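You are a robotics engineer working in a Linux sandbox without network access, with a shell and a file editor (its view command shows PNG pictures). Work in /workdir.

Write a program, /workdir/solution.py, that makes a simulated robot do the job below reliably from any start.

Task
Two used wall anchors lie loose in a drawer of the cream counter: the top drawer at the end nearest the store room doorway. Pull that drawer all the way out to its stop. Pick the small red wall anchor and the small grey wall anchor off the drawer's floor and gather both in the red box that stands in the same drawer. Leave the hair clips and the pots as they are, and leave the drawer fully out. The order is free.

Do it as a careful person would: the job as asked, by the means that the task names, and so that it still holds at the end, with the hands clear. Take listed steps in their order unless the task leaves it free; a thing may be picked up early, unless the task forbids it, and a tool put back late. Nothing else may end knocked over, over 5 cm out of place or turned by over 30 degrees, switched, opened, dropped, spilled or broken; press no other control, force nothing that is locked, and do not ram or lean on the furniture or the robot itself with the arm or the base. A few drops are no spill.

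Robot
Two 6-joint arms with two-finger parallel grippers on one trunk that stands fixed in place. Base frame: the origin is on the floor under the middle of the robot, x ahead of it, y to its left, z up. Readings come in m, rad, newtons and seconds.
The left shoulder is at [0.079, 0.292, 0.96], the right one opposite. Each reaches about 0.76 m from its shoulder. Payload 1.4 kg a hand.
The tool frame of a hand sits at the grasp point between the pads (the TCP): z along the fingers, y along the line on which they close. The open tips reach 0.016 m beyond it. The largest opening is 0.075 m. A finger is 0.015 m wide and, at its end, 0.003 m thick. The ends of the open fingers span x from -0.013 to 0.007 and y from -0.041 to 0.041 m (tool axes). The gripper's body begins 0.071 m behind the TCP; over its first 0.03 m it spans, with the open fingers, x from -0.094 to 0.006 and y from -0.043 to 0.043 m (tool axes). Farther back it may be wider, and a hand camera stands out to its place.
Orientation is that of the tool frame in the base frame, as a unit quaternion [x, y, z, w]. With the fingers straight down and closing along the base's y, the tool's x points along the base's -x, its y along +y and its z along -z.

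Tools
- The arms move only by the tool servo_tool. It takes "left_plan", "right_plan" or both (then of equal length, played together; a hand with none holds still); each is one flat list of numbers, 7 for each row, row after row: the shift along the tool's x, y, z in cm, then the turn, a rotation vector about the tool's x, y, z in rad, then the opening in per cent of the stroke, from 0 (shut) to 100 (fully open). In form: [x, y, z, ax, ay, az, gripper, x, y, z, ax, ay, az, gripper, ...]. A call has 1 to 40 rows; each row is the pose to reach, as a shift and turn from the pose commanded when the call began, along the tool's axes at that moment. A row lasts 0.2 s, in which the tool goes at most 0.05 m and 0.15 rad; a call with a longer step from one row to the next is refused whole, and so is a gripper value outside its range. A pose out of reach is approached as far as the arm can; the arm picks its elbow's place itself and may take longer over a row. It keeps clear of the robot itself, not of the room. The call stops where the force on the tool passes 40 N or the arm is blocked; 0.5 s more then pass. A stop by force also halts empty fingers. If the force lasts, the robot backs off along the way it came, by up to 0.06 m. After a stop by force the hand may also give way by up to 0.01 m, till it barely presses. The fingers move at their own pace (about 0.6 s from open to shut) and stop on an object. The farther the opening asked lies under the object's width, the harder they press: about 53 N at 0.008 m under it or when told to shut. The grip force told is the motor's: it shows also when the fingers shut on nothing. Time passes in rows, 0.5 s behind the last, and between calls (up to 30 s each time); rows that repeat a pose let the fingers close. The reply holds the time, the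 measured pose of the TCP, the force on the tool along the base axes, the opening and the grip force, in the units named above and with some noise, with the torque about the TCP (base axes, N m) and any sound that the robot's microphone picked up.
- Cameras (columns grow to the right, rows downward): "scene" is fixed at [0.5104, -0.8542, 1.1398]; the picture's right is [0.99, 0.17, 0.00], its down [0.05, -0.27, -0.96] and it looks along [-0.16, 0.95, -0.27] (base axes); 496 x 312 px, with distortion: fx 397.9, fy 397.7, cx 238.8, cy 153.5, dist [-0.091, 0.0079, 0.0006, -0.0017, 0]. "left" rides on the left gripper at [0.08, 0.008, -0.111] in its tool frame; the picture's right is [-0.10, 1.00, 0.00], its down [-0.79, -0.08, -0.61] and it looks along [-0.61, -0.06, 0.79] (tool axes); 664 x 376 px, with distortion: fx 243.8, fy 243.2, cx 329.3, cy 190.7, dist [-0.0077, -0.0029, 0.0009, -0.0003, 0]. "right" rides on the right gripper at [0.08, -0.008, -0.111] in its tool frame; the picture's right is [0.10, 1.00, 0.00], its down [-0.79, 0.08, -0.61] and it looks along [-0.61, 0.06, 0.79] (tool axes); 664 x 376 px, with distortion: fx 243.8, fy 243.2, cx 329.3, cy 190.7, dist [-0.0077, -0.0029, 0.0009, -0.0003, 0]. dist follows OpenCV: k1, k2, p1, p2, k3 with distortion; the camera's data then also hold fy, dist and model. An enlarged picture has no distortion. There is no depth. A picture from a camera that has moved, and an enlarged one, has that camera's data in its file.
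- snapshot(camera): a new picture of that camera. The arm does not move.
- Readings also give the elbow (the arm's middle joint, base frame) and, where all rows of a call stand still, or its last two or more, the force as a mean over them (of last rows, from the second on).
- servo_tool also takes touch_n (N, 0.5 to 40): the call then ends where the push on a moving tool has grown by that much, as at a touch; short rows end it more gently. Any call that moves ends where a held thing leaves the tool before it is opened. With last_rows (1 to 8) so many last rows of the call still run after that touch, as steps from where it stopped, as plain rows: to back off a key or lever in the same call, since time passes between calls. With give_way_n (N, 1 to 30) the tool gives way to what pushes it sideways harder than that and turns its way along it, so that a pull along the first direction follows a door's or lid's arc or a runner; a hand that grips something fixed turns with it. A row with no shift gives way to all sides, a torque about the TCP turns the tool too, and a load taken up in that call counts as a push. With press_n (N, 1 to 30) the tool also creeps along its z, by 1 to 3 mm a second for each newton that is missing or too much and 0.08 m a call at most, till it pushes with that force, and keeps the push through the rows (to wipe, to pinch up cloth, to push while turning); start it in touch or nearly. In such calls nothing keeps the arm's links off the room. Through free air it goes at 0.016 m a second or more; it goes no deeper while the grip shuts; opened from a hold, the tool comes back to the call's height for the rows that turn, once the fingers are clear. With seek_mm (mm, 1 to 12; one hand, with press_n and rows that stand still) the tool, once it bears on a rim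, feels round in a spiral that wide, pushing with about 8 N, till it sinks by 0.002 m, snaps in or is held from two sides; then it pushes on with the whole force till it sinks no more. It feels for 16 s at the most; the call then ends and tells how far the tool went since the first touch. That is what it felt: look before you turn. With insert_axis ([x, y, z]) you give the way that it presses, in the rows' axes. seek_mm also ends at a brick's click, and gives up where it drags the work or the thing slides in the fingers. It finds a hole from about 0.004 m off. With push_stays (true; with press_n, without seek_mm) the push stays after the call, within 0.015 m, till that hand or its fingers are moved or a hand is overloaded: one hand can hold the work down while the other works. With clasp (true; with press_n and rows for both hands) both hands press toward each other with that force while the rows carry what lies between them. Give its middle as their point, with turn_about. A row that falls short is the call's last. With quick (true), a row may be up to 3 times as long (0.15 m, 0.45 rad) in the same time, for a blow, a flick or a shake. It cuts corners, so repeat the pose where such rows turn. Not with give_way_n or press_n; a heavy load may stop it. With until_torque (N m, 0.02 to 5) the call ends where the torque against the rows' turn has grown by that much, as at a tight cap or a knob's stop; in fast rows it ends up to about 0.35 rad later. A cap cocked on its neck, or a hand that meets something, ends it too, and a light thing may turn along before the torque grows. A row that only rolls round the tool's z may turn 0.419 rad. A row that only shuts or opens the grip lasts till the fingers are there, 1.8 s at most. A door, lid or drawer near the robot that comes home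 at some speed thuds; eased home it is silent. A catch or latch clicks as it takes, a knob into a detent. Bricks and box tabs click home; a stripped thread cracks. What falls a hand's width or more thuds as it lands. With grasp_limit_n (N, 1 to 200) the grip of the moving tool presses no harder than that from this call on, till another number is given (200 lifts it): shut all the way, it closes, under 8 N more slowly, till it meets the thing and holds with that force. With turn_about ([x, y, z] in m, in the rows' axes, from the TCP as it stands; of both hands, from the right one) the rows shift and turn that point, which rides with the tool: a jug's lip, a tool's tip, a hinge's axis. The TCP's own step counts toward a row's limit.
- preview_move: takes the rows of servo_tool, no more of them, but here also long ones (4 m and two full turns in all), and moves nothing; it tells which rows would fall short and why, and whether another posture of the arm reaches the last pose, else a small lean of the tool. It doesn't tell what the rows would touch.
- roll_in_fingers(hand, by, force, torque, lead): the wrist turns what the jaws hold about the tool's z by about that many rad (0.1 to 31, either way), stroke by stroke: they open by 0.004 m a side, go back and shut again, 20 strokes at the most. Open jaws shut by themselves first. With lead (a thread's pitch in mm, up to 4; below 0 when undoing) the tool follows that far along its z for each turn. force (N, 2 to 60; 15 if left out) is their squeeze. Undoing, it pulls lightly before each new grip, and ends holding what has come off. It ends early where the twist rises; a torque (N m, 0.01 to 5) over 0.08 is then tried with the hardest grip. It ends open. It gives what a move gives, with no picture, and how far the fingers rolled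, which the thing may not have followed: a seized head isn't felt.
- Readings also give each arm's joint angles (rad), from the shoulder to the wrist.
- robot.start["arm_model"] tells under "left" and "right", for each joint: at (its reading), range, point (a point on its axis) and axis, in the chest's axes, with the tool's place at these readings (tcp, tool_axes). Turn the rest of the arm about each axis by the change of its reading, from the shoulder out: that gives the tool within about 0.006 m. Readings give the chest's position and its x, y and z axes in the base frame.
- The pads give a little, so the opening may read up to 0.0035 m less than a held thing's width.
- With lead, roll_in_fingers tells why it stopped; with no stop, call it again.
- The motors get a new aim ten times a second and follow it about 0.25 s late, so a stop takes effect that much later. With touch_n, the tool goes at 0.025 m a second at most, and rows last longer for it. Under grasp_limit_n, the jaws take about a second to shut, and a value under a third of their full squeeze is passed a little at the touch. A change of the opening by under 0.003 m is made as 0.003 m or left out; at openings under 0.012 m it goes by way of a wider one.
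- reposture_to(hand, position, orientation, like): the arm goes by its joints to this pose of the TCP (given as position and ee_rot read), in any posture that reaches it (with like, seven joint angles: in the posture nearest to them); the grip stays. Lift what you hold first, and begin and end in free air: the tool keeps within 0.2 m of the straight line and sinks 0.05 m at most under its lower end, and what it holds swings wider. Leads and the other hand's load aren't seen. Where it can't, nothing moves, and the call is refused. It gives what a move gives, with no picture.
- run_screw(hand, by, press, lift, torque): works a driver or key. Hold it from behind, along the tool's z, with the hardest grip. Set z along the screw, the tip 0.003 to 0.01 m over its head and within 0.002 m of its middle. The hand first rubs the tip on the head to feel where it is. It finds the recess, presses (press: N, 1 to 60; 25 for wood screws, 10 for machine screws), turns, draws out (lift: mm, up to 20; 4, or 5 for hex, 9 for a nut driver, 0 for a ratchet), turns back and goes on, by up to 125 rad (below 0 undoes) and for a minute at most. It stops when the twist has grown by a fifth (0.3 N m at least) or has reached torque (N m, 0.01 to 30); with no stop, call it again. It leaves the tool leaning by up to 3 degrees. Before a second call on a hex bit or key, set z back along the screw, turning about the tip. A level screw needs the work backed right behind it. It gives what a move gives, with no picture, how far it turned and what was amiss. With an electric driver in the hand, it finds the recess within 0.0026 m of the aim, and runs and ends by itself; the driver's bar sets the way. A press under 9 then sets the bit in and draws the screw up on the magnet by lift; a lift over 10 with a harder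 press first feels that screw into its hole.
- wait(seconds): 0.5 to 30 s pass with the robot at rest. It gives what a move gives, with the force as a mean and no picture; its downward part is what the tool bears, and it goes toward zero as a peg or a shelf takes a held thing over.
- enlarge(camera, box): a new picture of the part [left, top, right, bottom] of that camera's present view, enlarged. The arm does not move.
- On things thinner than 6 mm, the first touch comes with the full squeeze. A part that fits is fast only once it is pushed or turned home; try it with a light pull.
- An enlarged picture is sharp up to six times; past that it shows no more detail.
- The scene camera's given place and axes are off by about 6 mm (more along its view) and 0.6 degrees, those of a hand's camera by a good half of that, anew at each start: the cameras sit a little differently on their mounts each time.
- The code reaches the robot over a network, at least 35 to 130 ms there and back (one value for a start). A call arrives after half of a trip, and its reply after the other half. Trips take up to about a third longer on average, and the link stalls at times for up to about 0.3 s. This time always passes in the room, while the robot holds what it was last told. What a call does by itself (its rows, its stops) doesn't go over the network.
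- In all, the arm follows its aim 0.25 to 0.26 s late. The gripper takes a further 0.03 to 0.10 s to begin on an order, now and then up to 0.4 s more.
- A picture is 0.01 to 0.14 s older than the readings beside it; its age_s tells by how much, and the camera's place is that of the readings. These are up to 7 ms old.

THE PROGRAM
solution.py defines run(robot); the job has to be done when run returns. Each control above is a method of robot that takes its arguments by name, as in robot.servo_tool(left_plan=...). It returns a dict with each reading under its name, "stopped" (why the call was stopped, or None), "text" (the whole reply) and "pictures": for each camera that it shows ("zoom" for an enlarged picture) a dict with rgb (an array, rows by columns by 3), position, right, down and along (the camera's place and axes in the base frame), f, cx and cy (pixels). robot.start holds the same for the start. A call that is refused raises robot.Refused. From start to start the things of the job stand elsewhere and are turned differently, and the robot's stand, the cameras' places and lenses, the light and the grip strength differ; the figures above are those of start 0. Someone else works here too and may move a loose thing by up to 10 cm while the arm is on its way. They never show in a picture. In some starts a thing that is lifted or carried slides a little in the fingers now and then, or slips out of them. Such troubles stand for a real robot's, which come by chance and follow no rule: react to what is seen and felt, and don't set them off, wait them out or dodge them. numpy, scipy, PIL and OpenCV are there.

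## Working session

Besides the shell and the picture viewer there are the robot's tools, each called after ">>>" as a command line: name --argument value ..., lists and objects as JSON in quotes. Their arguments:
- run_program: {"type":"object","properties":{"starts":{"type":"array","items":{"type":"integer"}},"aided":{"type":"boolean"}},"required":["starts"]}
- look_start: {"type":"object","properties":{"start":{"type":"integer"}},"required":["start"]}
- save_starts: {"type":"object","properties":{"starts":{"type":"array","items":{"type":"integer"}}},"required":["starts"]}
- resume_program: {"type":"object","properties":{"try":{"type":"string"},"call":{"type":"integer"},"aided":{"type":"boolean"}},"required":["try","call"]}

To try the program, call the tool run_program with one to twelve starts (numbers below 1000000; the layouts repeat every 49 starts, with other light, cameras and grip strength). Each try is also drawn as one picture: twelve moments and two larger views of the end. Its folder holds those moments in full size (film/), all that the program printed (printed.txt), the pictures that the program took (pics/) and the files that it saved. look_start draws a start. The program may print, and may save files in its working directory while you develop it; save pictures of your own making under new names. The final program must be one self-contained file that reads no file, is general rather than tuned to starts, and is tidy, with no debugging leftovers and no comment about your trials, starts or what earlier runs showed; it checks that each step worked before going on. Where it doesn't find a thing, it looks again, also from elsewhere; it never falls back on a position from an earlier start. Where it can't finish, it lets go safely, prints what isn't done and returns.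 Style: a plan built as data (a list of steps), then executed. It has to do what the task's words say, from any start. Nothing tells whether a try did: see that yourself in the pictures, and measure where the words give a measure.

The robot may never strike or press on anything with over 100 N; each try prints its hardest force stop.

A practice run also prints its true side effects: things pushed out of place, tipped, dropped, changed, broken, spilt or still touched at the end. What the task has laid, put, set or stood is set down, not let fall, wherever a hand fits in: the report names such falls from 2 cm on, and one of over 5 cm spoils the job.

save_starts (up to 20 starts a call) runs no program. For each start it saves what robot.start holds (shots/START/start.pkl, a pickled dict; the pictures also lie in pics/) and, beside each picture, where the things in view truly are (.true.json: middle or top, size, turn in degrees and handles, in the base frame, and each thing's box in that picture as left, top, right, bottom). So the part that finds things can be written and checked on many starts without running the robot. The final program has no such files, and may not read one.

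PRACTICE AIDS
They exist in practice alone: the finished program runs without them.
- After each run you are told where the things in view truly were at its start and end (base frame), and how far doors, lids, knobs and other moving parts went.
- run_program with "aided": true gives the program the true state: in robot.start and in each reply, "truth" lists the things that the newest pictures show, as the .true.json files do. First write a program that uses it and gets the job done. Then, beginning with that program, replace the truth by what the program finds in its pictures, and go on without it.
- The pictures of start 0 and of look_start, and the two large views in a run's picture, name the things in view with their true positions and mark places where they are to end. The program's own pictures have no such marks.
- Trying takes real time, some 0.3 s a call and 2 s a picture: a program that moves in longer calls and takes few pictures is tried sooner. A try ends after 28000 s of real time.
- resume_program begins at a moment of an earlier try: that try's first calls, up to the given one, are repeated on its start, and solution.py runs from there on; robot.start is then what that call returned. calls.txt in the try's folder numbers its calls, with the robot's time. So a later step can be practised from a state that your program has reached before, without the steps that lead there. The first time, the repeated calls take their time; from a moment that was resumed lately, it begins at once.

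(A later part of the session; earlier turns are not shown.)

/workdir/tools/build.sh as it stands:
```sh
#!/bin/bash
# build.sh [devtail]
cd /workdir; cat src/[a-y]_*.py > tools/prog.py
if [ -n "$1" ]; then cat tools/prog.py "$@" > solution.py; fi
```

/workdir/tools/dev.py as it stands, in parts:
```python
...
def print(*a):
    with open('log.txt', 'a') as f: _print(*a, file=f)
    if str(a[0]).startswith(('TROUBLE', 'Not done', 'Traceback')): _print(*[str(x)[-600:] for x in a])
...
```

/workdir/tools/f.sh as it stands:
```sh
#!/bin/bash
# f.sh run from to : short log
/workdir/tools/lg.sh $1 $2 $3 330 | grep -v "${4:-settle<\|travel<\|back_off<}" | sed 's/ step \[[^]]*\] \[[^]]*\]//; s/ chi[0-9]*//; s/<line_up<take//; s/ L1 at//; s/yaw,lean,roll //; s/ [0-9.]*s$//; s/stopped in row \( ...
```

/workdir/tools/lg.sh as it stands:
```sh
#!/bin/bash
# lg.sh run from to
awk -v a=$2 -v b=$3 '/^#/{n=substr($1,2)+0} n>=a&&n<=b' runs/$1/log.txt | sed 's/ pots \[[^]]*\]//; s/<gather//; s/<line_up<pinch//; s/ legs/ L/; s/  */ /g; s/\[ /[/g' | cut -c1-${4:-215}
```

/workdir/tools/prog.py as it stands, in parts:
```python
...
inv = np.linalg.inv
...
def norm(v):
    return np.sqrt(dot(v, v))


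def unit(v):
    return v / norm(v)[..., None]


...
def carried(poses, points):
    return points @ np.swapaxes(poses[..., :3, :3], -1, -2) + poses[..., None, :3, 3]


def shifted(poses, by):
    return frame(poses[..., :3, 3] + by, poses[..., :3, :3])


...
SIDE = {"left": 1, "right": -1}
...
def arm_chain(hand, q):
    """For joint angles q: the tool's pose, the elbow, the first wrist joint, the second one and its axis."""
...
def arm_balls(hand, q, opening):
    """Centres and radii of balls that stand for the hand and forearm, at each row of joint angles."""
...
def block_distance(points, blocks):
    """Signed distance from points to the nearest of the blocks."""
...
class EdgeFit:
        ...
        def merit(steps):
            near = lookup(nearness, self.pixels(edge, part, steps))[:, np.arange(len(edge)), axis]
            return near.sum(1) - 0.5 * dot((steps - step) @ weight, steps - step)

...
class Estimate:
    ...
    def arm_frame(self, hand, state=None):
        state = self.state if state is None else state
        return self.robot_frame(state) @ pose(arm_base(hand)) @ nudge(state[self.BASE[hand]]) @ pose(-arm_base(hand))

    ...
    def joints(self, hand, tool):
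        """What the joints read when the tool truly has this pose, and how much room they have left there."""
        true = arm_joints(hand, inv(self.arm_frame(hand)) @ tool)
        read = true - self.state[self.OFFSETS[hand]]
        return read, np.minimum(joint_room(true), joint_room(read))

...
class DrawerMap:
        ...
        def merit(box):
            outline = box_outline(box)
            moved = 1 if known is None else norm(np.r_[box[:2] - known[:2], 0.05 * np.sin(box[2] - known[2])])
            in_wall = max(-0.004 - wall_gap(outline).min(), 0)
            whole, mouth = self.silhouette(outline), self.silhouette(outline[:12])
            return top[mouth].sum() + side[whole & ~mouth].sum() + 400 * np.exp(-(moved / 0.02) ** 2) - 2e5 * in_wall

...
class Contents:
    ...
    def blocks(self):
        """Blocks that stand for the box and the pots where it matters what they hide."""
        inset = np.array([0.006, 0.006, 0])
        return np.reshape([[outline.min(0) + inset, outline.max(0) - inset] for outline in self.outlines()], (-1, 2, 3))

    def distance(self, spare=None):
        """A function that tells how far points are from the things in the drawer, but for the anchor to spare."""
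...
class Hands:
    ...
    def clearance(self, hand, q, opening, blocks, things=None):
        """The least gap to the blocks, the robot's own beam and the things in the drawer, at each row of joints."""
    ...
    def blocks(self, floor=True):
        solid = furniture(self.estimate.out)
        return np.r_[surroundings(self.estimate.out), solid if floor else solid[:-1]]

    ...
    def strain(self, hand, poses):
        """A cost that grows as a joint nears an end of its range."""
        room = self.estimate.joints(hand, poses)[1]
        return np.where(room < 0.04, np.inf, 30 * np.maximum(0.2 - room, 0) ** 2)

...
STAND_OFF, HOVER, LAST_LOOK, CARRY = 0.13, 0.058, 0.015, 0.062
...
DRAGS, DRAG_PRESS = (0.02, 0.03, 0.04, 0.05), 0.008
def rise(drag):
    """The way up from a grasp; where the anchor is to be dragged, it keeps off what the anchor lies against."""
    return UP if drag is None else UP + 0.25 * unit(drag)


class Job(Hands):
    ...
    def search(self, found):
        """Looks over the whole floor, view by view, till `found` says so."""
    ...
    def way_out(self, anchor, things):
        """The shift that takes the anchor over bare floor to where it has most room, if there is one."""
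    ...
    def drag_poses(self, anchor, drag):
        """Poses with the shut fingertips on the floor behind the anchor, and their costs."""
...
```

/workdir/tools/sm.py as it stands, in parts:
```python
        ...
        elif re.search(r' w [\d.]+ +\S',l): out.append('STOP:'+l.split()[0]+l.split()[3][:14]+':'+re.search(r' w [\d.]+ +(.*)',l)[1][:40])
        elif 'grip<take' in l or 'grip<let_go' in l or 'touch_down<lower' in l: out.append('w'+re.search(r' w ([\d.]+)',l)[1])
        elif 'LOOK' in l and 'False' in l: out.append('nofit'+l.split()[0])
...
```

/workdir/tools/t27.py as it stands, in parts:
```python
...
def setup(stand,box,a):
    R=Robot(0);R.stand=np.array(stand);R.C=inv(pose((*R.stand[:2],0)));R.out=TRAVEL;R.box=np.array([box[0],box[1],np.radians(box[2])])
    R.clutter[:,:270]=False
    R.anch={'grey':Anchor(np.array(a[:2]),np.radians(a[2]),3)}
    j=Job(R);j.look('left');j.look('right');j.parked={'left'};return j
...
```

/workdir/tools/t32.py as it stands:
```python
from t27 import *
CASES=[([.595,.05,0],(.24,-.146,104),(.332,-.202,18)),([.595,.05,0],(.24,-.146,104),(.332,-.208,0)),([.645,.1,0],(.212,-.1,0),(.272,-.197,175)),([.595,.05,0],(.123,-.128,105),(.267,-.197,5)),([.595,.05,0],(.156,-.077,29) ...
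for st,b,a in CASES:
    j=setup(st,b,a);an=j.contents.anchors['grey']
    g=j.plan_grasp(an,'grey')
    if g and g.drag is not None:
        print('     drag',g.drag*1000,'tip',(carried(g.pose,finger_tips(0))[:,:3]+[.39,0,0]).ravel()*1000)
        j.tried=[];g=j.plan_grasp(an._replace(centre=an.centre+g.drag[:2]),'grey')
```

```bash
cd /workdir; python - <<'E'
import sys,re;sys.path.insert(0,'tools'); from ed import sub
sub('e','''        drag = self.way_out(anchor, things)
        for hand in SIDE if drag is not None else ():
            poses, cost = self.drag_poses(anchor, drag)
''','''        for (drag, extra), hand in product(self.ways_out(anchor, things), SIDE):
            poses, cost = self.drag_poses(anchor, drag)
            cost += extra
''')
sub('e','''    def way_out(self, anchor, things):''','''    def ways_out(self, anchor, things):''')
sub('e','''        return shifts[merit.argmax()] if np.isfinite(merit.max()) else None
''','''        best = [np.where(tries[:, 0] == length, merit, -np.inf).argmax() for length in DRAGS]
        return [(shifts[k], merit.max() - merit[k]) for k in sorted(set(best), key=lambda k: -merit[k]) if np.isfinite(merit[k])]
''')
E
tools/build.sh tools/dev.py; export OMP_NUM_THREADS=1; python tools/t32.py
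```

```text
  grasp [ 332. -202.] 18 right [  0.  20. -36.] [8. 7.] 0 cost 2.72 6.6s
     drag [-7.  49.5  0. ] tip [ 347.6 -209.4  703.1  347.3 -204.4  699.8  337.8 -212.6  699.3  337.4 -207.6  696. ]
  grasp [ 325.  -152.5] 18 right [-10.  20.  -4.] [0.] 0.028 cost 0.79 2.9s
  grasp [ 272. -197.] 175 right [180.  25. -20.] [-5.] 0.02 cost 4.68 12.6s
  grasp [ 267. -197.] 5 right [  0.  10. -30.] [0. 9.] 0 cost 1.67 6.3s
     drag [-10.4  38.6   0. ] tip [ 273.4 -210.7  700.9  273.4 -205.5  697.9  262.6 -211.6  699.   262.6 -206.4  696. ]
  grasp [ 256.6 -158.4] 5 right [ 0. 10. -4.] [0.] 0.028 cost 0.27 2.9s
  grasp [ 215. -200.] 175 right [190.  10. -30.] [0. 5.] 0 cost 2.22 9.2s
     drag [-3.5 39.8  0. ] tip [ 219.6 -210.7  700.9  219.7 -205.4  697.9  208.8 -211.6  699.   208.9 -206.4  696. ]
  grasp [ 211.5 -160.2] 175 right [180.  15.  -4.] [0.] 0.028 cost 0.33 2.8s
  grasp [ 211. -188.] 166 right [190.  10. -24.] [0. 9.] 0 cost 1.79 5.8s
     drag [ 1.4 20.   0. ] tip [ 212.9 -203.4  700.3  213.7 -198.   697.9  202.1 -202.6  698.4  202.9 -197.2  696. ]
  grasp [ 212.4 -168. ] 166 right [190.  10. -12.] [0. 9.] 0 cost 1.62 4.6s
```

```bash
cd /workdir; cat > tools/t33.py <<'E'
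from t27 import *
j=setup([.645,.1,0],(.212,-.1,0),(.272,-.197,175));an=j.contents.anchors['grey'];things,blocks=j.contents.distance(spare=an),j.blocks(False)
for (drag,extra),hand in product(j.ways_out(an,things),SIDE):
    poses,cost=j.drag_poses(an,drag)
    ways=np.stack([shifted(poses,by) for by in (0.004*unit(drag),drag,HOVER*rise(drag),drag+0.012*unit(drag))],1)
    ok=np.flatnonzero(np.isfinite(j.strain(hand,ways).max(1)))
    if not len(ok): print(drag,hand,'none');continue
    ok=ok[::2]
    G=np.array([np.concatenate([j.clearance(hand,j.estimate.joints(hand,ways[b,s])[0],0,blocks,things) for b in np.array_split(ok,1+len(ok)//300)]) for s in range(4)])
    i=G.min(0).argmax();k=ok[i];s=G[:,i].argmin()
    q=j.estimate.joints(hand,ways[k,s])[0];c,r=arm_balls(hand,q,0);T=arm_chain(hand,q)[0];P=carried(j.estimate.arm_frame(hand),c)
    g=np.minimum(things(P+[.39,0,0]),block_distance(P,blocks))-r-.025*norm(c-T[:3,3]);m=g.argmin()
    print(drag*1000,'%.2f'%extra,hand,len(ok),G[:,i]*1000,j.tries[k]*[1,1,1,1000,1000],'cost %.1f'%cost[k],carried(inv(T),c)[m]*1000,(P[m]+[.39,0,0])*1000)
E
export OMP_NUM_THREADS=1; python tools/t33.py
```

```text
[-2.6 29.9  0. ] 0.00 left 1033 [ 1.7 -0.6 12.2 -0.9] [210.   0. -30.  -8.   7.] cost 3.0 [  7.   15.6 -34. ] [ 254.  -135.2  733. ]
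[-2.6 29.9  0. ] 0.00 right 2487 [ 1.7 -1.3 13.3 -0.8] [190.  30. -30.  -8.   9.] cost 1.9 [  7.   17.6 -39. ] [ 248.5 -139.8  730.9]
[-3.5 39.8  0. ] 0.13 left 1021 [-0.2 -1.1 17.2 -1.2] [200.  10. -36.   8.   5.] cost 2.5 [  7.  -0. -14.] [ 244.8 -139.2  721.6]
[-3.5 39.8  0. ] 0.13 right 2423 [ 4.1 -1.  18.7 -1.4] [180.  30. -24.   0.   5.] cost 2.1 [  7.   0. -19.] [ 247.4 -136.9  724.7]
[-1.7 19.9  0. ] 0.23 left 1043 [ 2.8  1.6 19.6  0. ] [160.  30. -24.  -8.   1.] cost 5.1 [  7.  -0. -39.] [ 259.1 -137.9  740.6]
[-1.7 19.9  0. ] 0.23 right 2544 [ 3.5 -0.9 22.7 -1.1] [180.  30. -24.   0.   1.] cost 3.5 [  7.   13.6 -29. ] [ 249.1 -136.3  727.9]
[-4.4 49.8  0. ] 0.50 left 999 [ 3.  -1.6 14.9 -1.7] [210.   0. -30.   0.   5.] cost 3.0 [ 7.  0. -9.] [ 255.5 -136.2  719.2]
[-4.4 49.8  0. ] 0.50 right 2345 [ 2.8 -1.9 18.8 -2. ] [180.  40. -24.   0.   5.] cost 2.5 [-16.   -9.6 -19. ] [ 256.8 -136.7  739.2]
```

>>> run_program --starts '[13,62,7,38]' --aided true

```text
start 13: the program ran to its end; ended at 440 s after 127 calls; force stops 0; side effects: none; picture: runs/022_start13/film.png
truly, at the start (base frame, m): grooming counter far right top drawer middle [0.809, 0.05, 0.729], slid to 0.0 (shut 0.0, open 0.39)
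truly, at the end (base frame, m): grooming counter far right top drawer middle [0.42, 0.05, 0.729], slid to 0.3894 (shut 0.0, open 0.39); wall anchor middle [0.445, -0.085, 0.703], turned -166.0 degrees; spent battery box middle [0.446, -0.096, 0.719], turned 104.0 degrees; wall anchor middle [0.449, -0.107, 0.703], turned 10.0 degrees
truly, parts that move: grooming counter far right top drawer slides from 0 (shut) to 390 (open) mm: 0 at the start, 0 to 390 on the way, 389.4 at the end; grooming counter far right second drawer slides from 0 (shut) to 390 (open) mm: 0 at the start, 0 to 0 on the way, 0 at the end; pink toothbrush button slides from 0 (shut) to 3 (open) mm: -0 at the start, -0 to -0 on the way, -0 at the end; hair dryer switch slides from 0 (shut) to 28 (open) mm: -0 at the start, -0 to -0 on the way, -0 at the end; blue toothbrush button slides from 0 (shut) to 3 (open) mm: -0 at the start, -0 to -0 on the way, -0 at the end

start 62: the program ran to its end; ended at 353 s after 108 calls; force stops 0; side effects: none; picture: runs/022_start62/film.png
truly, at the start (base frame, m): grooming counter far right top drawer middle [0.809, 0.05, 0.729], slid to 0.0 (shut 0.0, open 0.39); hair brush middle [0.71, 0.262, 0.895], turned -88.0 degrees
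truly, at the end (base frame, m): grooming counter far right top drawer middle [0.42, 0.05, 0.729], slid to 0.3894 (shut 0.0, open 0.39); wall anchor middle [0.446, -0.073, 0.703], turned -167.0 degrees; spent battery box middle [0.448, -0.09, 0.719], turned 103.0 degrees; wall anchor middle [0.45, -0.082, 0.703], turned 12.0 degrees; hair clip middle [0.38, 0.213, 0.699], turned -90.0 degrees; hair clip middle [0.411, 0.215, 0.699], turned -91.0 degrees
truly, parts that move: grooming counter far right top drawer slides from 0 (shut) to 390 (open) mm: 0 at the start, 0 to 390 on the way, 389.4 at the end; grooming counter far right second drawer slides from 0 (shut) to 390 (open) mm: 0 at the start, 0 to 0 on the way, 0 at the end; pink toothbrush button slides from 0 (shut) to 3 (open) mm: -0 at the start, -0 to -0 on the way, -0 at the end; blue toothbrush button slides from 0 (shut) to 3 (open) mm: -0 at the start, -0 to -0 on the way, -0 at the end

start 7: the program ran to its end; ended at 297 s after 92 calls; force stops 0; side effects: none; picture: runs/022_start7/film.png
truly, at the start (base frame, m): grooming counter far right top drawer middle [0.809, 0.05, 0.729], slid to 0.0 (shut 0.0, open 0.39); hair brush middle [0.71, 0.262, 0.895], turned -88.0 degrees
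truly, at the end (base frame, m): grooming counter far right top drawer middle [0.419, 0.05, 0.729], slid to 0.39 (shut 0.0, open 0.39); wall anchor middle [0.323, -0.066, 0.703], turned 90.0 degrees; spent battery box middle [0.328, -0.078, 0.719], turned 105.0 degrees; wall anchor middle [0.346, -0.091, 0.703], turned -88.0 degrees
truly, parts that move: grooming counter far right top drawer slides from 0 (shut) to 390 (open) mm: 0 at the start, 0 to 390 on the way, 390 at the end; grooming counter far right second drawer slides from 0 (shut) to 390 (open) mm: 0 at the start, 0 to 0 on the way, 0 at the end; pink toothbrush button slides from 0 (shut) to 3 (open) mm: -0 at the start, -0 to -0 on the way, -0 at the end; blue toothbrush button slides from 0 (shut) to 3 (open) mm: -0 at the start, -0 to -0 on the way, -0 at the end

start 38: the program ran to its end; ended at 341 s after 108 calls; force stops 0; side effects: none; picture: runs/022_start38/film.png
truly, at the start (base frame, m): grooming counter far right top drawer middle [0.809, 0.0, 0.729], slid to 0.0 (shut 0.0, open 0.39); electric toothbrush middle [0.79, -0.1, 0.988], turned -90.0 degrees
truly, at the end (base frame, m): grooming counter far right top drawer middle [0.419, 0.0, 0.729], slid to 0.39 (shut 0.0, open 0.39); wall anchor middle [0.371, -0.071, 0.703], turned -61.0 degrees; spent battery box middle [0.362, -0.078, 0.719], turned 29.0 degrees; wall anchor middle [0.335, -0.078, 0.703], turned -63.0 degrees
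truly, parts that move: grooming counter far right top drawer slides from 0 (shut) to 390 (open) mm: 0 at the start, 0 to 390 on the way, 390 at the end; grooming counter far right second drawer slides from 0 (shut) to 390 (open) mm: 0 at the start, 0 to 0 on the way, 0 at the end; pink toothbrush button slides from 0 (shut) to 3 (open) mm: -0 at the start, -0 to -0 on the way, -0 at the end; blue toothbrush button slides from 0 (shut) to 3 (open) mm: -0 at the start, -0 to -0 on the way, -0 at the end
```

```bash
cd /workdir; cat > tools/g.sh <<'E'
#!/bin/bash
# g.sh run : the log of the second anchor, short
n=$(grep -m1 "grip<let_go" runs/$1/log.txt | sed 's/#\([0-9]*\).*/\1/')
tools/lg.sh $1 $n 999 400 | grep -v "${2:-travel<\|back_off<\|<lower\|let_go\|carry_to}" | python -c "
import sys,re
prev=None
for l in sys.stdin:
    l=l.rstrip()
    if 'LOOK' in l:
        g=re.search(r'grey\(.*?\)',l);t=re.findall(r'[ws]\((\S+ \S+) (?:700|719) (\S+)\)',l);o=re.findall(r'out (\S+)',l)
        key=str(t)+str(g and g[0][:-4])
        if key!=prev or 'False' in l: print(l.split()[0],'LOOK',l.split()[2],'NOFIT' if 'False' in l else '',o,g[0] if g else '',*['(%s %s)'%x for x in t])
        prev=key
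    else: print(re.sub(r' t\d+| L1 at|<line_up<take|yaw,lean,roll | [0-9.]*s$','',l)[:150])
"
E
chmod +x tools/g.sh; for r in 13 62 7 38; do echo "== $r"; tools/g.sh 022_start$r; done
```

```text
== 13
#72 LOOK r  ['389.8', '389.5'] grey(342 -201 y18 n3) (240 -146 y104) (332 -202 y18)
 GRASP left [180. 20. -36.] off [0. 5.] open 0 cost 2.81 [-7.2 49.5 0. ] z 712.2
#78 LOOK l  ['389.4', '389.5'] grey(336 -201 y20 n4) (240 -146 y104) (332 -202 y18)
#79 l settle<close_in [329.4 -183.1 763.6] lag [-0.7 2.5 -6.6] 0.6d F [6.1 -3.8 -1.4] w 0.0
#80 l settle<close_in [328.8 -183.8 764.9] lag [-1.9 4. -10.9] 0.7d F [-1. 1.6 -1.7] w 0.0
#81 l settle<close_in [333.6 -198. 733.7] lag [1.5 2. 6.5] 0.5d F [-3.1 3.9 2.1] w 0.0
#82 l settle<close_in [332.2 -199.2 727.2] lag [1.3 2.4 5.5] 0.2d F [-5.8 4.9 2.3] w 0.0
#84 l drag_clear<take [334. -204.8 728.8] lag [2.6 1.6 7.1] 0.9d F [-7. 6.1 2.6] w 0.0
#85 l touch_down<drag_clear<take [333.5 -204.5 712.8] lag [3.7 -1. 15.6] 0.9d F [-5.5 4. 6.1] w 0.0
#86 l drag_clear<take [326.8 -164. 709. ] lag [5.5 -14.5 11.8] 3.6d F [4.8 -4.2 -0.7] w 0.0
#87 l drag_clear<take [324.2 -149.1 708.4] lag [4.8 -13. 11.2] 3.3d F [1.8 -2.9 0.1] w 0.0
#92 LOOK r  ['388.8', '389.4']  (239 -146 y104) (315 -141 y12)
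#94 LOOK r  ['387.5', '389.4']  (239 -146 y104)
#96 LOOK r  ['387.4', '389.4']  (239 -146 y104) (315 -141 y12)
#100 LOOK r  ['387.5', '389.4'] grey(315 -141 y11 n1) (239 -146 y104) (315 -141 y12)
#102 LOOK r  ['388.2', '389.4'] grey(317 -140 y13 n2) (239 -146 y104) (315 -141 y12)
 GRASP right [180. 20. 0.] off [0.] open 0.028 cost 0.73 z 713.4
#107 r settle<close_in [313. -140.1 777.2] lag [0.6 0.7 5.8] 0.5d F [-2.1 -0.3 2.2] w 27.9
#108 r settle<close_in [314.6 -139.7 735.2] lag [2.3 1.1 6.7] 0.5d F [-0.4 -0.3 2.3] w 27.9
#109 r settle<close_in [313.6 -140.3 730.5] lag [3.2 1.4 7.8] 0.7d F [0.5 0.2 1.9] w 27.9
#111 r touch_down<take [312.3 -140.1 713. ] lag [3.2 2. 12.4] 0.8d F [0. -0.1 4.2] w 27.9
#112 r grip<take [313.9 -140.6 712.9] lag [4.8 1.5 12.3] 1.1d F [-0.7 -0.2 4.5] w 14.3
#113 r grip<take [314. -140.7 712.9] lag [4.9 1.4 12.3] 0.9d F [-3.4 -1.4 3.7] w 7.7
 RELEASE [-12. 0.] [0. 20. -10. 2. 0.9] z 720.1
#116 LOOK r  ['388.1', '389.4']  (240 -146 y104)
== 62
#54 LOOK l  ['389.2', '389.6']  (240 -146 y104) (332 -202 y18)
#59 LOOK r  ['389.1', '389.6'] grey(334 -202 y18 n1) (240 -146 y104) (332 -202 y18)
#61 LOOK r  ['389.1', '389.6'] grey(331 -202 y17 n2) (240 -146 y104) (332 -202 y18)
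 GRASP right [180. 20. -36.] off [0. 5.] open 0 cost 2.84 [-6.3 49.6 0. ] z 712.2
#63 LOOK r  ['389.1', '389.6'] grey(334 -201 y18 n3) (240 -146 y104) (332 -202 y18)
#66 r settle<close_in [330.7 -184.3 776.3] lag [2.2 1. 6.1] 1.0d F [-0.6 -0.7 1.1] w 0.0
#67 r settle<close_in [331.9 -195.8 733.7] lag [1.6 3.9 6.5] 0.8d F [-1.6 -0.1 1.8] w 0.0
#68 r settle<close_in [331.4 -198. 728. ] lag [2.4 5. 6.4] 1.0d F [-0.2 1.5 1.2] w 0.0
#72 r drag_clear<take [329.3 -202.6 722.1] lag [0.3 5.7 0.6] 0.7d F [3.9 3.5 -0.6] w 0.0
#73 r touch_down<drag_clear<take [331.6 -202.5 714. ] lag [1.3 4.8 10.4] 0.6d F [-6.7 -2.6 3.7] w 0.0
#74 r drag_clear<take [327.4 -158.8 713.7] lag [4.7 -3.8 10.1] 1.2d F [-4.5 -4.4 2.7] w 0.0
#75 r drag_clear<take [324.7 -149.9 714.3] lag [5.4 -3.7 10.7] 1.3d F [-5.3 -5. 3. ] w 0.0
#79 LOOK l  ['389.3', '389.5'] grey(319 -156 y20 n1) (240 -146 y104) (319 -155 y22)
#81 LOOK l  ['388.2', '389.5'] grey(317 -156 y23 n2) (240 -146 y104) (319 -155 y22)
 GRASP right [170. 20. -4.] off [0.] open 0.028 cost 1.28 z 714.5
#87 r settle<close_in [312. -154.8 775.9] lag [0.3 1.4 3.4] 0.4d F [-0.9 0.4 1.2] w 27.9
#88 r settle<close_in [314.9 -154.6 737.4] lag [3.2 1.5 7.9] 0.7d F [-0.4 0.3 1.8] w 27.9
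#89 r settle<close_in [311.7 -156.2 729.6] lag [2.8 1.2 6.8] 0.6d F [-0.7 0.2 1.3] w 27.9
#91 r touch_down<take [312. -155.7 713.5] lag [3.2 1.7 11.5] 0.7d F [-4. -0.9 5.7] w 27.9
#92 r grip<take [312.7 -154.7 712.8] lag [3.9 2.7 10.8] 1.1d F [-3.7 -1.2 4.5] w 14.8
#93 r grip<take [312.8 -154.7 712.6] lag [4. 2.7 10.6] 1.0d F [-2.4 -0.5 3.3] w 7.6
 RELEASE [-12. 0.] [0. 20. 0. 2. 0.6] z 718.4
#96 LOOK r  ['387.8', '389.4']  (240 -146 y104)
#104 LOOK r  ['387.8', '389.4']  (242 -140 y103)
== 7
#50 LOOK l  ['388.8', '390.0'] grey(268 -198 y4 n5) (123 -128 y105) (267 -197 y5)
 GRASP left [180. 10. -30.] off [0. 7.] open 0 cost 1.74 [-9.7 38.8 0. ] z 712.3
#52 LOOK l  ['388.7', '390.0'] grey(269 -197 y6 n6) (267 -197 y5)
#54 LOOK l  ['388.7', '390.0'] grey(268 -197 y6 n7) (267 -197 y5)
#55 l settle<close_in [264.7 -186.1 776.6] lag [1. -1.5 6.3] 0.6d F [0.1 -0.3 2.2] w 0.0
#56 l settle<close_in [268.6 -199.4 733.4] lag [1.3 -0.7 6. ] 0.3d F [-5.1 4.8 1.7] w 0.0
#57 l settle<close_in [268.8 -198.9 729.7] lag [2.6 -0.8 7.5] 0.7d F [5.8 -4.6 -0.3] w 0.0
#58 LOOK l  ['388.6', '390.0'] grey(270 -197 y6 n8) (267 -197 y5)
#59 l drag_clear<take [270.1 -202.4 728.3] lag [2.9 -0.3 6.1] 0.8d F [-3.3 3.7 1.3] w 0.0
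#60 l touch_down<drag_clear<take [269.3 -202.4 709.7] lag [2.8 -1.8 11.5] 0.8d F [-2.5 3.1 2.7] w 0.0
#61 l drag_clear<take [261.2 -173.3 708.9] lag [4.8 -14.8 10.7] 3.4d F [4.8 -5.6 -1.3] w 0.0
#62 l drag_clear<take [258.1 -160. 708.7] lag [3.7 -14.6 10.5] 3.5d F [4.1 -5.4 -0.8] w 0.0
#65 LOOK l  ['387.7', '390.0'] grey(260 -152 y6 n1) (123 -128 y105) (258 -153 y5)
#67 LOOK l  ['389.9', '390.0'] grey(263 -153 y4 n2) (123 -128 y105) (258 -153 y5)
 GRASP right [180. 10. 0.] off [0.] open 0.028 cost 0.42 z 713.0
#70 LOOK r  ['389.9', '390.0'] grey(262 -152 y5 n3) (123 -128 y105) (258 -153 y5)
#72 LOOK r  ['390.0', '390.0'] grey(263 -151 y5 n4) (123 -128 y105) (258 -153 y5)
#73 r settle<close_in [262.3 -150.7 777.3] lag [1.6 0.3 6.3] 0.4d F [-2.1 -0.7 2.1] w 27.5
#74 r settle<close_in [263.9 -150.3 734.2] lag [3.2 0.7 6.3] 0.4d F [-1. -0.8 1.6] w 27.5
#75 r settle<close_in [261.5 -150.5 728.8] lag [3.5 1.1 6.2] 0.5d F [0.5 -0.4 1.2] w 27.5
#77 r touch_down<take [260.8 -152.3 711.6] lag [3.6 -0. 9.8] 0.5d F [-4.1 -2.7 3.9] w 27.5
#78 r grip<take [261.2 -152.1 711.6] lag [4. 0.2 9.8] 0.5d F [-4.2 -2.6 3.1] w 14.6
#79 r grip<take [261.4 -152.1 711.7] lag [4.2 0.2 9.9] 0.7d F [-0.7 -0.9 4.2] w 7.5
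 RELEASE [-12. -9.] [90. 20. -10. 2. 1.6] z 720.1
#82 LOOK r  ['390.0', '390.0']  (123 -128 y105)
== 38
#55 LOOK l  ['388.6', '389.9'] grey(212 -200 y174 n4) (157 -78 y29) (213 -199 y176)
 GRASP left [190. 10. -30.] off [-8. 5.] open 0 cost 2.64 [-9.8 38.8 0. ] z 712.3
#57 LOOK l  ['388.7', '389.9'] grey(215 -198 y177 n5) (157 -78 y29) (213 -199 y176)
#59 LOOK l  ['388.7', '389.9'] grey(215 -199 y175 n6) (157 -78 y29) (213 -199 y176)
#60 l settle<close_in [217.9 -187.8 778.1] lag [0.8 -1.8 7.8] 0.7d F [-0.2 0. 1.3] w 0.0
#61 l settle<close_in [216.6 -186.5 771.5] lag [0.2 -2.1 7.8] 0.6d F [-2.4 2.1 1.4] w 0.0
#62 l settle<close_in [223.7 -199.8 733.3] lag [3.1 0.2 6. ] 0.7d F [-4.6 6.1 1.5] w 0.0
#63 l settle<close_in [220.9 -199.1 728.1] lag [2.8 1.1 5.8] 0.4d F [1.5 -0.9 1.8] w 0.0
#65 l drag_clear<take [220.3 -203.3 726.9] lag [1.4 1.7 6.2] 0.1d F [-5.2 6.1 2.3] w 0.0
#66 l touch_down<drag_clear<take [221.8 -203. 710.2] lag [2. 0.6 12.1] 0.1d F [-0.1 1.2 4.2] w 0.0
#67 l drag_clear<take [214.2 -177.5 709.4] lag [5.4 -15.7 11.3] 3.6d F [5. -6.1 -0.7] w 0.0
#68 l drag_clear<take [209.4 -162. 709.1] lag [3.9 -16.5 11. ] 3.6d F [3.8 -5.8 -0.1] w 0.0
#72 LOOK r  ['391.1', '390.0'] grey(212 -157 y179 n1) (157 -78 y29) (210 -157 y177)
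#74 LOOK r  ['391.6', '390.0'] grey(210 -157 y178 n2) (157 -78 y29) (210 -157 y177)
 GRASP right [180. 10. -4.] off [0.] open 0.028 cost 0.28 z 714.1
#76 LOOK r  ['391.1', '390.0'] grey(215 -157 y178 n3) (157 -78 y29) (210 -157 y177)
#78 LOOK r  ['391.2', '390.0'] grey(216 -156 y178 n4) (157 -78 y29) (210 -157 y177)
#79 r settle<close_in [213.6 -154.5 776.4] lag [0.8 0.7 4.3] 0.8d F [0.4 -0.1 1.5] w 28.0
#80 r settle<close_in [214.5 -154.1 733.5] lag [1.7 1.1 4.4] 0.8d F [-0.3 -1.8 0.8] w 28.0
#81 r settle<close_in [215. -154.1 731.2] lag [3.6 2.1 5.8] 1.1d F [0.3 -0.4 1.2] w 28.0
#82 r settle<close_in [212.7 -154.9 728.5] lag [3.2 2.2 4.9] 0.9d F [0.1 -0.4 2.6] w 28.0
#84 r touch_down<take [211.6 -155.6 712.7] lag [2.1 1.9 9.1] 0.9d F [-3. -1.3 4.9] w 28.0
#85 r grip<take [212.4 -154.5 712.1] lag [2.8 2.9 8.5] 1.0d F [-3.9 -1.4 4.7] w 14.7
#86 r grip<take [212.7 -154.3 712. ] lag [3.1 3.1 8.4] 1.1d F [-2.4 -2.1 4.6] w 7.3
 RELEASE [-24. 9.] [-75. 10. -10. 2. 0.9] z 719.8
#89 LOOK r  ['390.7', '390.0']  (157 -78 y29)
#100 r settle<draw_to_stop [87.8 -1.6 896.7] lag [1.2 -1.6 -3.3] 0.8d F [1.9 1.4 0.7] w 0.0
#101 r settle<draw_to_stop [89.7 0.9 826.9] lag [3.1 0.9 5.9] 0.8d F [-0.1 -0.6 1.3] w 0.0
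#102 r draw_to_stop [59.4 -1.9 818. ] lag [0.8 -1.9 -3. ] 0.9d F [2.4 2.3 0. ] w 0.0
#103 r draw_to_stop [55.2 -0.9 818.1] lag [11.6 -0.9 -2.9] 1.5d F [5.7 2.1 -1.7] w 0.0
#104 r draw_to_stop [55.6 -0.6 818.6] lag [27. -0.6 -2.4] 4.6d F [8.8 0.5 -0.6] w 0.0
#105 r draw_to_stop [56.4 -0.3 819.3] lag [42.8 -0.3 -1.7] 7.8d F [12.1 0.3 -0.9] w 0.0
```

```bash
cd /workdir; tools/f.sh 022_start62 93 110 'NOTHING' | cut -c1-180; tools/f.sh 022_start38 20 28 'NOTHING' | cut -c1-150;  tools/f.sh 022_start38 94 108 'settle' | cut -c1-150; sed -n '1,25p;205,375p' src/e_task.py
```

```text
#93 t305 r grip<take [312.8 -154.7 712.6] lag [4. 2.7 10.6] 1.0d F [-2.4 -0.5 3.3] w 7.6 
 RELEASE [-12. 0.] [0. 20. 0. 2. 0.6] z 718.4
#94 t309 r carry_to_box [307.4 -156.9 772.2] lag [-4.2 -0.8 -10.3] 1.0d F [1.2 0.6 -2. ] w 7.6 
#95 t312 r travel<carry_to_box [230.4 -138.4 775.1] lag [-0.8 -2.9 -5.3] 1.1d F [2.7 1.1 -1.4] w 7.6 
#96 LOOK r True 121/155 out 387.8 box(240 -146 y103) TRUE out 389.4 w(238 -130 703 y13) s(240 -146 719 y104) w(236 -139 762 y14)
#97 t316 r settle<lower [233.2 -137.7 775.4] lag [-0.6 -2.2 3. ] 0.5d F [0.6 -0.3 1.1] w 7.6 
#98 t319 r settle<lower [237.4 -134.8 740.9] lag [3.7 0.7 6.4] 0.7d F [-0.6 -0.3 1.5] w 7.6 
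#99 t321 r settle<lower [233.4 -136.3 734.2] lag [2.8 -0.3 5.3] 0.5d F [-0.5 -1.2 1.6] w 7.6 
#100 t323 r touch_down<lower [233.3 -136.1 723.1] lag [2.4 -0.9 10.9] 0.5d F [-3.7 -2.4 5.8] w 7.6 
#101 t325 r touch_down<lower [233.7 -135.8 722.6] lag [2.3 -1.1 16. ] 0.5d F [-4.8 -3.5 9.2] w 7.6 
#102 t327 r grip<let_go [234.8 -136.6 724. ] lag [3.4 -2. 17.4] 0.9d F [0.6 0.3 1.2] w 17.5 
#103 t330 r back_off<let_go [232.3 -138.6 781.3] lag [-2.5 -2. -7.7] 1.0d F [-0.4 -0.2 -1.8] w 17.7 
#104 LOOK r True 126/157 out 387.8 box(243 -140 y102) TRUE out 389.4 w(240 -123 703 y13) s(242 -140 719 y103) w(244 -132 703 y12)
#105 t341 r travel<park<survey<look_over L2 at [-1.1 -470.9 1029.1] lag [1.2 -1.5 -0.9] 0.1d F [2. -0.3 1.3] w 17.7 
#106 t346 l travel<survey<look_over [167.7 121.8 921.1] lag [-2.3 1.8 1.1] 0.3d F [-1.7 2.7 -1.5] w 0.0 
#107 LOOK l True 246/268 out 390.2 box(241 -140 y102) TRUE out 389.4 w(240 -123 703 y13) s(242 -140 719 y103) w(244 -132 703 y12)
#108 t353 l travel<park<withdraw [-3.3 371.5 1029.1] lag [2.8 0.8 -0.9] 0.2d F [2.2 0. 0.8] w 0.0 
#20 LOOK l True 310/329 out 275.3 box(155 -77 y28) grey(214 -200 y175 n1) TRUE out 276.5 w(256 -16 700 y17) s(157 -78 719 y29) w(214 -199 700 y176)
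#21 t67 l settle<draw_to_stop [85.9 58.8 900.3] lag [-0.7 -1.2 0.3] 0.5d F [1.6 -1.3 1. ] w 0.0 
#22 t70 l settle<draw_to_stop [87.5 58.5 826.9] lag [0.9 -1.5 5.9] 0.8d F [-0.5 -0.5 1.3] w 0.0 
#23 t75 l draw_to_stop [-20.9 62.6 816.3] lag [15.2 2.6 -4.7] 2.3d F [7.1 -0.3 -2.8] w 0.0 
#24 t78 l draw_to_stop [-36.9 61.7 816.9] lag [14.2 1.7 -4.1] 2.2d F [6.7 -1.7 -2.1] w 0.0 
#25 t80 l draw_to_stop [-52.8 61.8 816.8] lag [13.2 1.8 -4.2] 2.2d F [6. -0.4 -2.1] w 0.0 
#26 t82 l draw_to_stop [-53.9 61.6 817. ] lag [27.1 1.6 -4. ] 4.9d F [9.6 0.7 -2.1] w 0.0 
#27 t84 l draw_to_stop [-52.9 61.5 818. ] lag [43.1 1.5 -3. ] 8.4d F [12.4 2. -1.7] w 0.0 
#28 t89 l back_off<draw_to_stop L2 at [89. 62.5 891. ] lag [-2.7 1. -7. ] 1.0d F [0. -0.5 -2.5] w 0.0 
#94 t294 r back_off<let_go [129.3 -78.2 783. ] lag [-3. -2.5 -6. ] 1.0d F [0.2 -0.6 -2.3] w 17.5 
#95 LOOK r True 105/117 out 390.7 box(157 -78 y30) TRUE out 390.0 w(166 -71 703 y119) s(157 -78 719 y29) w(130 -78 703 y117)
#96 t303 r travel<survey<look_over [168.5 -59.7 914.4] lag [-1.5 0.3 -5.6] 0.9d F [-1.3 0.8 -1.3] w 0.0 
#97 LOOK r True 228/239 out 384.0 box(151 -79 y29) TRUE out 390.0 w(166 -71 703 y119) s(157 -78 719 y29) w(130 -78 703 y117)
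#98 t309 r travel<draw_to_stop [87.8 -1.4 896.6] lag [1.2 -1.4 -3.4] 0.9d F [4. 3.6 0.8] w 0.0 
#99 LOOK r True 295/385 out 385.4 box(154 -78 y29) TRUE out 390.0 w(166 -71 703 y119) s(157 -78 719 y29) w(130 -78 703 y117)
#102 t320 r draw_to_stop [59.4 -1.9 818. ] lag [0.8 -1.9 -3. ] 0.9d F [2.4 2.3 0. ] w 0.0 
#103 t322 r draw_to_stop [55.2 -0.9 818.1] lag [11.6 -0.9 -2.9] 1.5d F [5.7 2.1 -1.7] w 0.0 
#104 t324 r draw_to_stop [55.6 -0.6 818.6] lag [27. -0.6 -2.4] 4.6d F [8.8 0.5 -0.6] w 0.0 
#105 t327 r draw_to_stop [56.4 -0.3 819.3] lag [42.8 -0.3 -1.7] 7.8d F [12.1 0.3 -0.9] w 0.0 
#106 t332 r back_off<draw_to_stop L2 at [88.1 -1.1 892.6] lag [-2.9 -0.8 -6.8] 0.9d F [0.4 0. -1.3] w 0.0 
#107 LOOK r True 320/329 out 387.5 box(154 -78 y28) TRUE out 390.0 w(166 -71 703 y119) s(157 -78 719 y29) w(130 -78 703 y117)
#108 t341 r travel<park<withdraw [-2.6 -422.4 1030.6] lag [2.1 -1.9 0.6] 0.4d F [3.3 0.3 0.7] w 0.0 
# ------------------------------------------------------------------------------------------------------ the job

HANDLE_OPENING, HOOK_Z = 0.038, 0.821
STAND_OFF, HOVER, LAST_LOOK, CARRY = 0.13, 0.058, 0.015, 0.062
TOUCH, SQUEEZE, LET_GO = 20, 25, 0.009

Pinch = namedtuple("Pinch", "turns skews rolls offsets opening width cost")
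Grasp = namedtuple("Grasp", "colour hand pose pinch sink drag cost")

LEANS = np.arange(-20, 46, 5)
ACROSS = Pinch([0, 180], np.arange(-30, 31, 10), np.arange(-24, 25, 4), np.linspace(-0.01, 0.01, 5),
               0.028, 2 * ANCHOR_RADIUS, 0)
END_TO_END = Pinch([90, -90], np.arange(-15, 16, 5), np.arange(-9, 10, 3), np.linspace(-0.006, 0.006, 9),
                   0.064, ANCHOR_LENGTH, 2)
PINCHES = [ACROSS, ACROSS._replace(opening=0.02, cost=0.5)]
SHUT = Pinch(np.arange(0, 360, 15), None, np.arange(-30, 31, 5), [-0.003, 0, 0.003], 0, 0, 1)
DRAGS, DRAG_PRESS = (0.02, 0.03, 0.04, 0.05), 0.008


def rise(drag):
    """The way up from a grasp; where the anchor is to be dragged, it keeps off what the anchor lies against."""
    return UP if drag is None else UP + 0.25 * unit(drag)


class Job(Hands):
            bite = np.min([TIP - z, FINGER_FRONT - x, x - np.interp(z, FINGER_Z, FINGER_BACK)], (0, 1))
            cost += np.where(bite < 0.0015, np.inf, 5 * (1 - bite / ANCHOR_RADIUS) ** 2)
        sink = (pinch.opening - pinch.width) / 2 * np.abs(axes[:, 2, 1])
        self.tries = np.c_[turn + skew, lean, roll, off]  # DEV
        return shifted(poses, sink[:, None] * UP), cost, sink

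    def plan_grasp(self, seen, colour):
        """The best way to pinch the anchor, if there is one; ways that were tried in vain count for less."""
        anchor, best = seen._replace(centre=seen.centre - into_wall(seen)), None
        things, blocks = self.contents.distance(spare=seen), self.blocks(floor=False)
        points = anchor_points(anchor) - [self.estimate.out, 0, 0]
        for pinch, hand in product(PINCHES, SIDE):
            poses, cost, sink = self.pinch_poses(anchor, pinch)
            ways = np.stack([shifted(poses, up * UP) for up in (0, 0.025, HOVER)], 1)
            cost += self.swing_cost(hand, ways[:, 2]) + 0.6 * self.covered(hand, ways[:, 1], points).mean(1)
            for tried in self.tried:
                cost += 0.6 * (tried.hand == hand) * np.exp(-(norm(between(tried.pose, poses)[:, 3:]) / 0.4) ** 2)
            k, cost = self.cheapest(hand, ways, cost, lambda q: self.clearance(hand, q, pinch.opening, blocks, things),
                                    0.008, 0.001, best.cost if best else np.inf)
            if k is not None:
                best = Grasp(colour, hand, shifted(poses[k], at_height(into_wall(seen), 0)), pinch, sink[k], None, cost)
                self.note = self.tries[k]  # DEV
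        for (drag, extra), hand in product(self.ways_out(anchor, things), SIDE):
            poses, cost = self.drag_poses(anchor, drag)
            cost += extra
            ways = np.stack([shifted(poses, by) for by in (0.004 * unit(drag), drag, HOVER * rise(drag), drag + 0.012 * unit(drag))], 1)
            cost += self.swing_cost(hand, ways[:, 2])
            for tried in self.tried:
                cost += 0.6 * (tried.hand == hand) * np.exp(-(norm(between(tried.pose, poses)[:, 3:]) / 0.4) ** 2)
            k, cost = self.cheapest(hand, ways, cost, lambda q: self.clearance(hand, q, 0, blocks, things),
                                    0.005, 0.003, best.cost if best else np.inf)
            if k is not None:
                best = Grasp(colour, hand, poses[k], SHUT, 0, drag, cost)
                self.note = self.tries[k]  # DEV
        return best

    def ways_out(self, anchor, things):
        """The shift that takes the anchor over bare floor to where it has most room, if there is one."""
        tries = grid(DRAGS, [90, -90], np.arange(-30, 31, 10))
        shifts = tries[:, :1] * heading(anchor.angle + np.radians(tries[:, 1] + tries[:, 2]))
        paths = anchor_points(anchor) + shifts[:, None, None] * np.linspace(0.25, 1, 6)[:, None, None]
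        walls, apart = wall_gap(paths).min(-1), things(paths).min(-1)
        roof = self.estimate.out + TOP_FRONT - paths[:, -1, :, 0].mean(-1)
        merit = np.minimum(walls[:, -1] / 0.025, 2) + np.minimum(apart[:, -1] / 0.03, 1) + np.minimum(roof / 0.06, 2)
        merit -= 5 * tries[:, 0] + 20 * np.maximum(shifts[:, 0] + 0.005, 0) + (tries[:, 2] / 60) ** 2
        merit[np.minimum(walls, apart).min(1) < ANCHOR_RADIUS + 0.001] = -np.inf
        best = [np.where(tries[:, 0] == length, merit, -np.inf).argmax() for length in DRAGS]
        return [(shifts[k], merit.max() - merit[k]) for k in sorted(set(best), key=lambda k: -merit[k]) if np.isfinite(merit[k])]

    def drag_poses(self, anchor, drag):
        """Poses with the shut fingertips on the floor behind the anchor, and their costs."""
        turn, skew, lean, roll, off, back = grid([0, 180], np.arange(-30, 31, 10), np.arange(-20, 41, 10), np.arange(-36, 37, 6), [-0.008, 0, 0.008], [0.001, 0.003, 0.005, 0.007, 0.009]).T
        axes = hand_axes(np.c_[np.degrees(anchor.angle) + turn + skew, lean, roll])
        tips = finger_tips(0) @ np.swapaxes(axes, 1, 2)
        along = heading(anchor.angle)
        across = unit(drag - (drag @ along) * along)
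        middle = at_height(anchor.centre - [self.estimate.out, 0], FLOOR)
        reach = np.c_[tips.mean(1) @ along - off, (tips @ across).max(1) + back, tips[..., 2].min(1)]
        poses = frame(middle - reach @ [along, across, UP], axes)
        cost = SHUT.cost + (axes[..., 1] @ along / 0.4) ** 2 + ((lean - 8) / 50) ** 2 + (roll / 50) ** 2 + (off / 0.015) ** 2 + ((0.009 - back) / 0.006) ** 2
        self.tries = np.c_[turn + skew, lean, roll, off, back]  # DEV
        return poses, cost

    def stand_off(self, hand, hover):
        """The highest pose above this one that is in reach and clear."""
        poses = shifted(hover, np.linspace(STAND_OFF - HOVER, 0, 6)[:, None] * UP)
        q, room = self.estimate.joints(hand, poses)
        fine = (room > 0.04) & (self.clearance(hand, q, 0.03, self.blocks()) > 0.008)
        return poses[fine.argmax() if fine.any() else -1]

    def close_in(self, colour):
        """Comes down over the anchor and looks at each height; gives the grasp, or None if the anchor is elsewhere."""
        anchor = self.contents.anchors[colour]
        grasp = self.plan_grasp(anchor, colour)
        if grasp is None:
            self.survey(norm(MAP - anchor.centre) < 0.05)
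            raise Trouble("there is no room to take the anchor")
        hand, goal, opening = grasp.hand, grasp.pose, grasp.pinch.opening
        self.use(hand)
        near = self.is_above(hand, goal, STAND_OFF, 0.06, 0.6)
        for height in (HOVER, LAST_LOOK) if near else (STAND_OFF, HOVER, LAST_LOOK):
            hover = shifted(goal, HOVER * rise(grasp.drag))
            if height == STAND_OFF:
                self.travel(hand, self.stand_off(hand, hover), opening)
            elif height == HOVER and not self.is_above(hand, hover, 0, 0.012, 0.15):
                self.travel(hand, hover, opening, speed=0.12)
            else:
                self.settle(hand, hover, 0.007, opening=opening)
            if height == LAST_LOOK:
                self.settle(hand, shifted(goal, LAST_LOOK * UP), 0.003, touch_n=TOUCH)
            if not self.look(hand):
                self.survey(norm(MAP - anchor.centre) < 0.05)
                return None
            seen = self.contents.anchors[colour]
            if seen is None or not lies_as(seen, anchor):
                return None
            goal = shifted(grasp.pose, at_height(seen.centre - anchor.centre, 0))
        return grasp._replace(pose=goal)

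    def line_up(self, colour):
        contents = self.contents
        for _ in range(6):
            if not self.search(lambda: contents.anchors[colour] is not None and contents.box is not None):
                raise Trouble("the red box is not in sight" if contents.box is None else "the anchor is not in sight")
            if (anchor := contents.anchors[colour]).sightings < 2:
                self.survey(norm(MAP - anchor.centre) < 0.05)
                if contents.anchors[colour] is anchor:
                    contents.anchors[colour] = None
            elif (grasp := self.close_in(colour)) is not None and contents.box is not None:
                return grasp
        raise Trouble("the anchor could not be lined up")

    def touch_down(self, hand, goal, press):
        """Goes down to the goal, with the command leading as it does now and by the shift `press` more."""
        for _ in range(2):
            miss = goal[:3, 3] - self.tool(hand)[:3, 3]
            self.slide(hand, shifted(self.aimed(hand), miss + press), touch_n=TOUCH)
            above = self.tool(hand)[2, 3] - goal[2, 3]
            if not 0.003 < above < 0.014:
                break
        return above

    def holds(self):
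        grasp = self.grasp
        if grasp is None or self.opening[grasp.hand] > 0:
            return False
        return -0.005 < self.width(grasp.hand) - grasp.pinch.width < 0.003

    def check_hold(self):
        if not self.holds():
            raise Trouble("the anchor has slipped out of the fingers")

    def load_points(self):
        """Where in the drawer the anchor is, or would be, that the hand took."""
        hand = self.grasp.hand
        return carried(self.tool(hand), self.load[hand]) + [self.estimate.out, 0, 0]

    def drag_clear(self, grasp):
        """Draws the anchor into the open under the shut fingertips, and looks where it has got to."""
        hand, anchor = grasp.hand, self.contents.anchors[grasp.colour]
        self.tried.append(grasp)
        miss = grasp.pose[:3, 3] - self.tool(hand)[:3, 3]
        self.slide(hand, shifted(self.aimed(hand), miss * [1, 1, 0] - 0.004 * unit(grasp.drag)), speed=0.025)
        if self.touch_down(hand, shifted(grasp.pose, -0.002 * unit(grasp.drag)), -DRAG_PRESS * UP) < 0.011:
            for _ in range(2):
                miss = grasp.pose[:3, 3] + grasp.drag - self.tool(hand)[:3, 3]
                self.slide(hand, shifted(self.aimed(hand), miss * [1, 1, 0]), speed=0.025)
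        self.back_off(hand, HOVER * UP)
        self.contents.anchors[grasp.colour] = None
        self.estimate.doubt_drawer()
        self.survey(norm(MAP - anchor.centre - grasp.drag[:2] / 2) < 0.06)

    def take(self, colour):
        for _ in range(4):
            grasp = self.line_up(colour)
            if grasp.drag is None:
                break
            self.drag_clear(grasp)
        else:
            raise Trouble("the anchor does not come into the open")
        hand, contents = grasp.hand, self.contents
        self.tried.append(grasp)
        if self.touch_down(hand, grasp.pose, -(0.005 + grasp.sink) * UP) > 0.005:
            self.back_off(hand, HOVER * UP)
            raise Trouble("the fingers did not reach the drawer's floor")
        self.grip(hand, grasp.pinch.width + 0.006)
        self.grip(hand, 0, grasp_limit_n=SQUEEZE)
        load = carried(inv(self.tool(hand)), anchor_points(contents.anchors[colour]) - [self.estimate.out, 0, 0])
        self.grasp, contents.anchors[colour] = grasp, None
        contents.boxed.pop(colour, None)
        if not self.holds():
```

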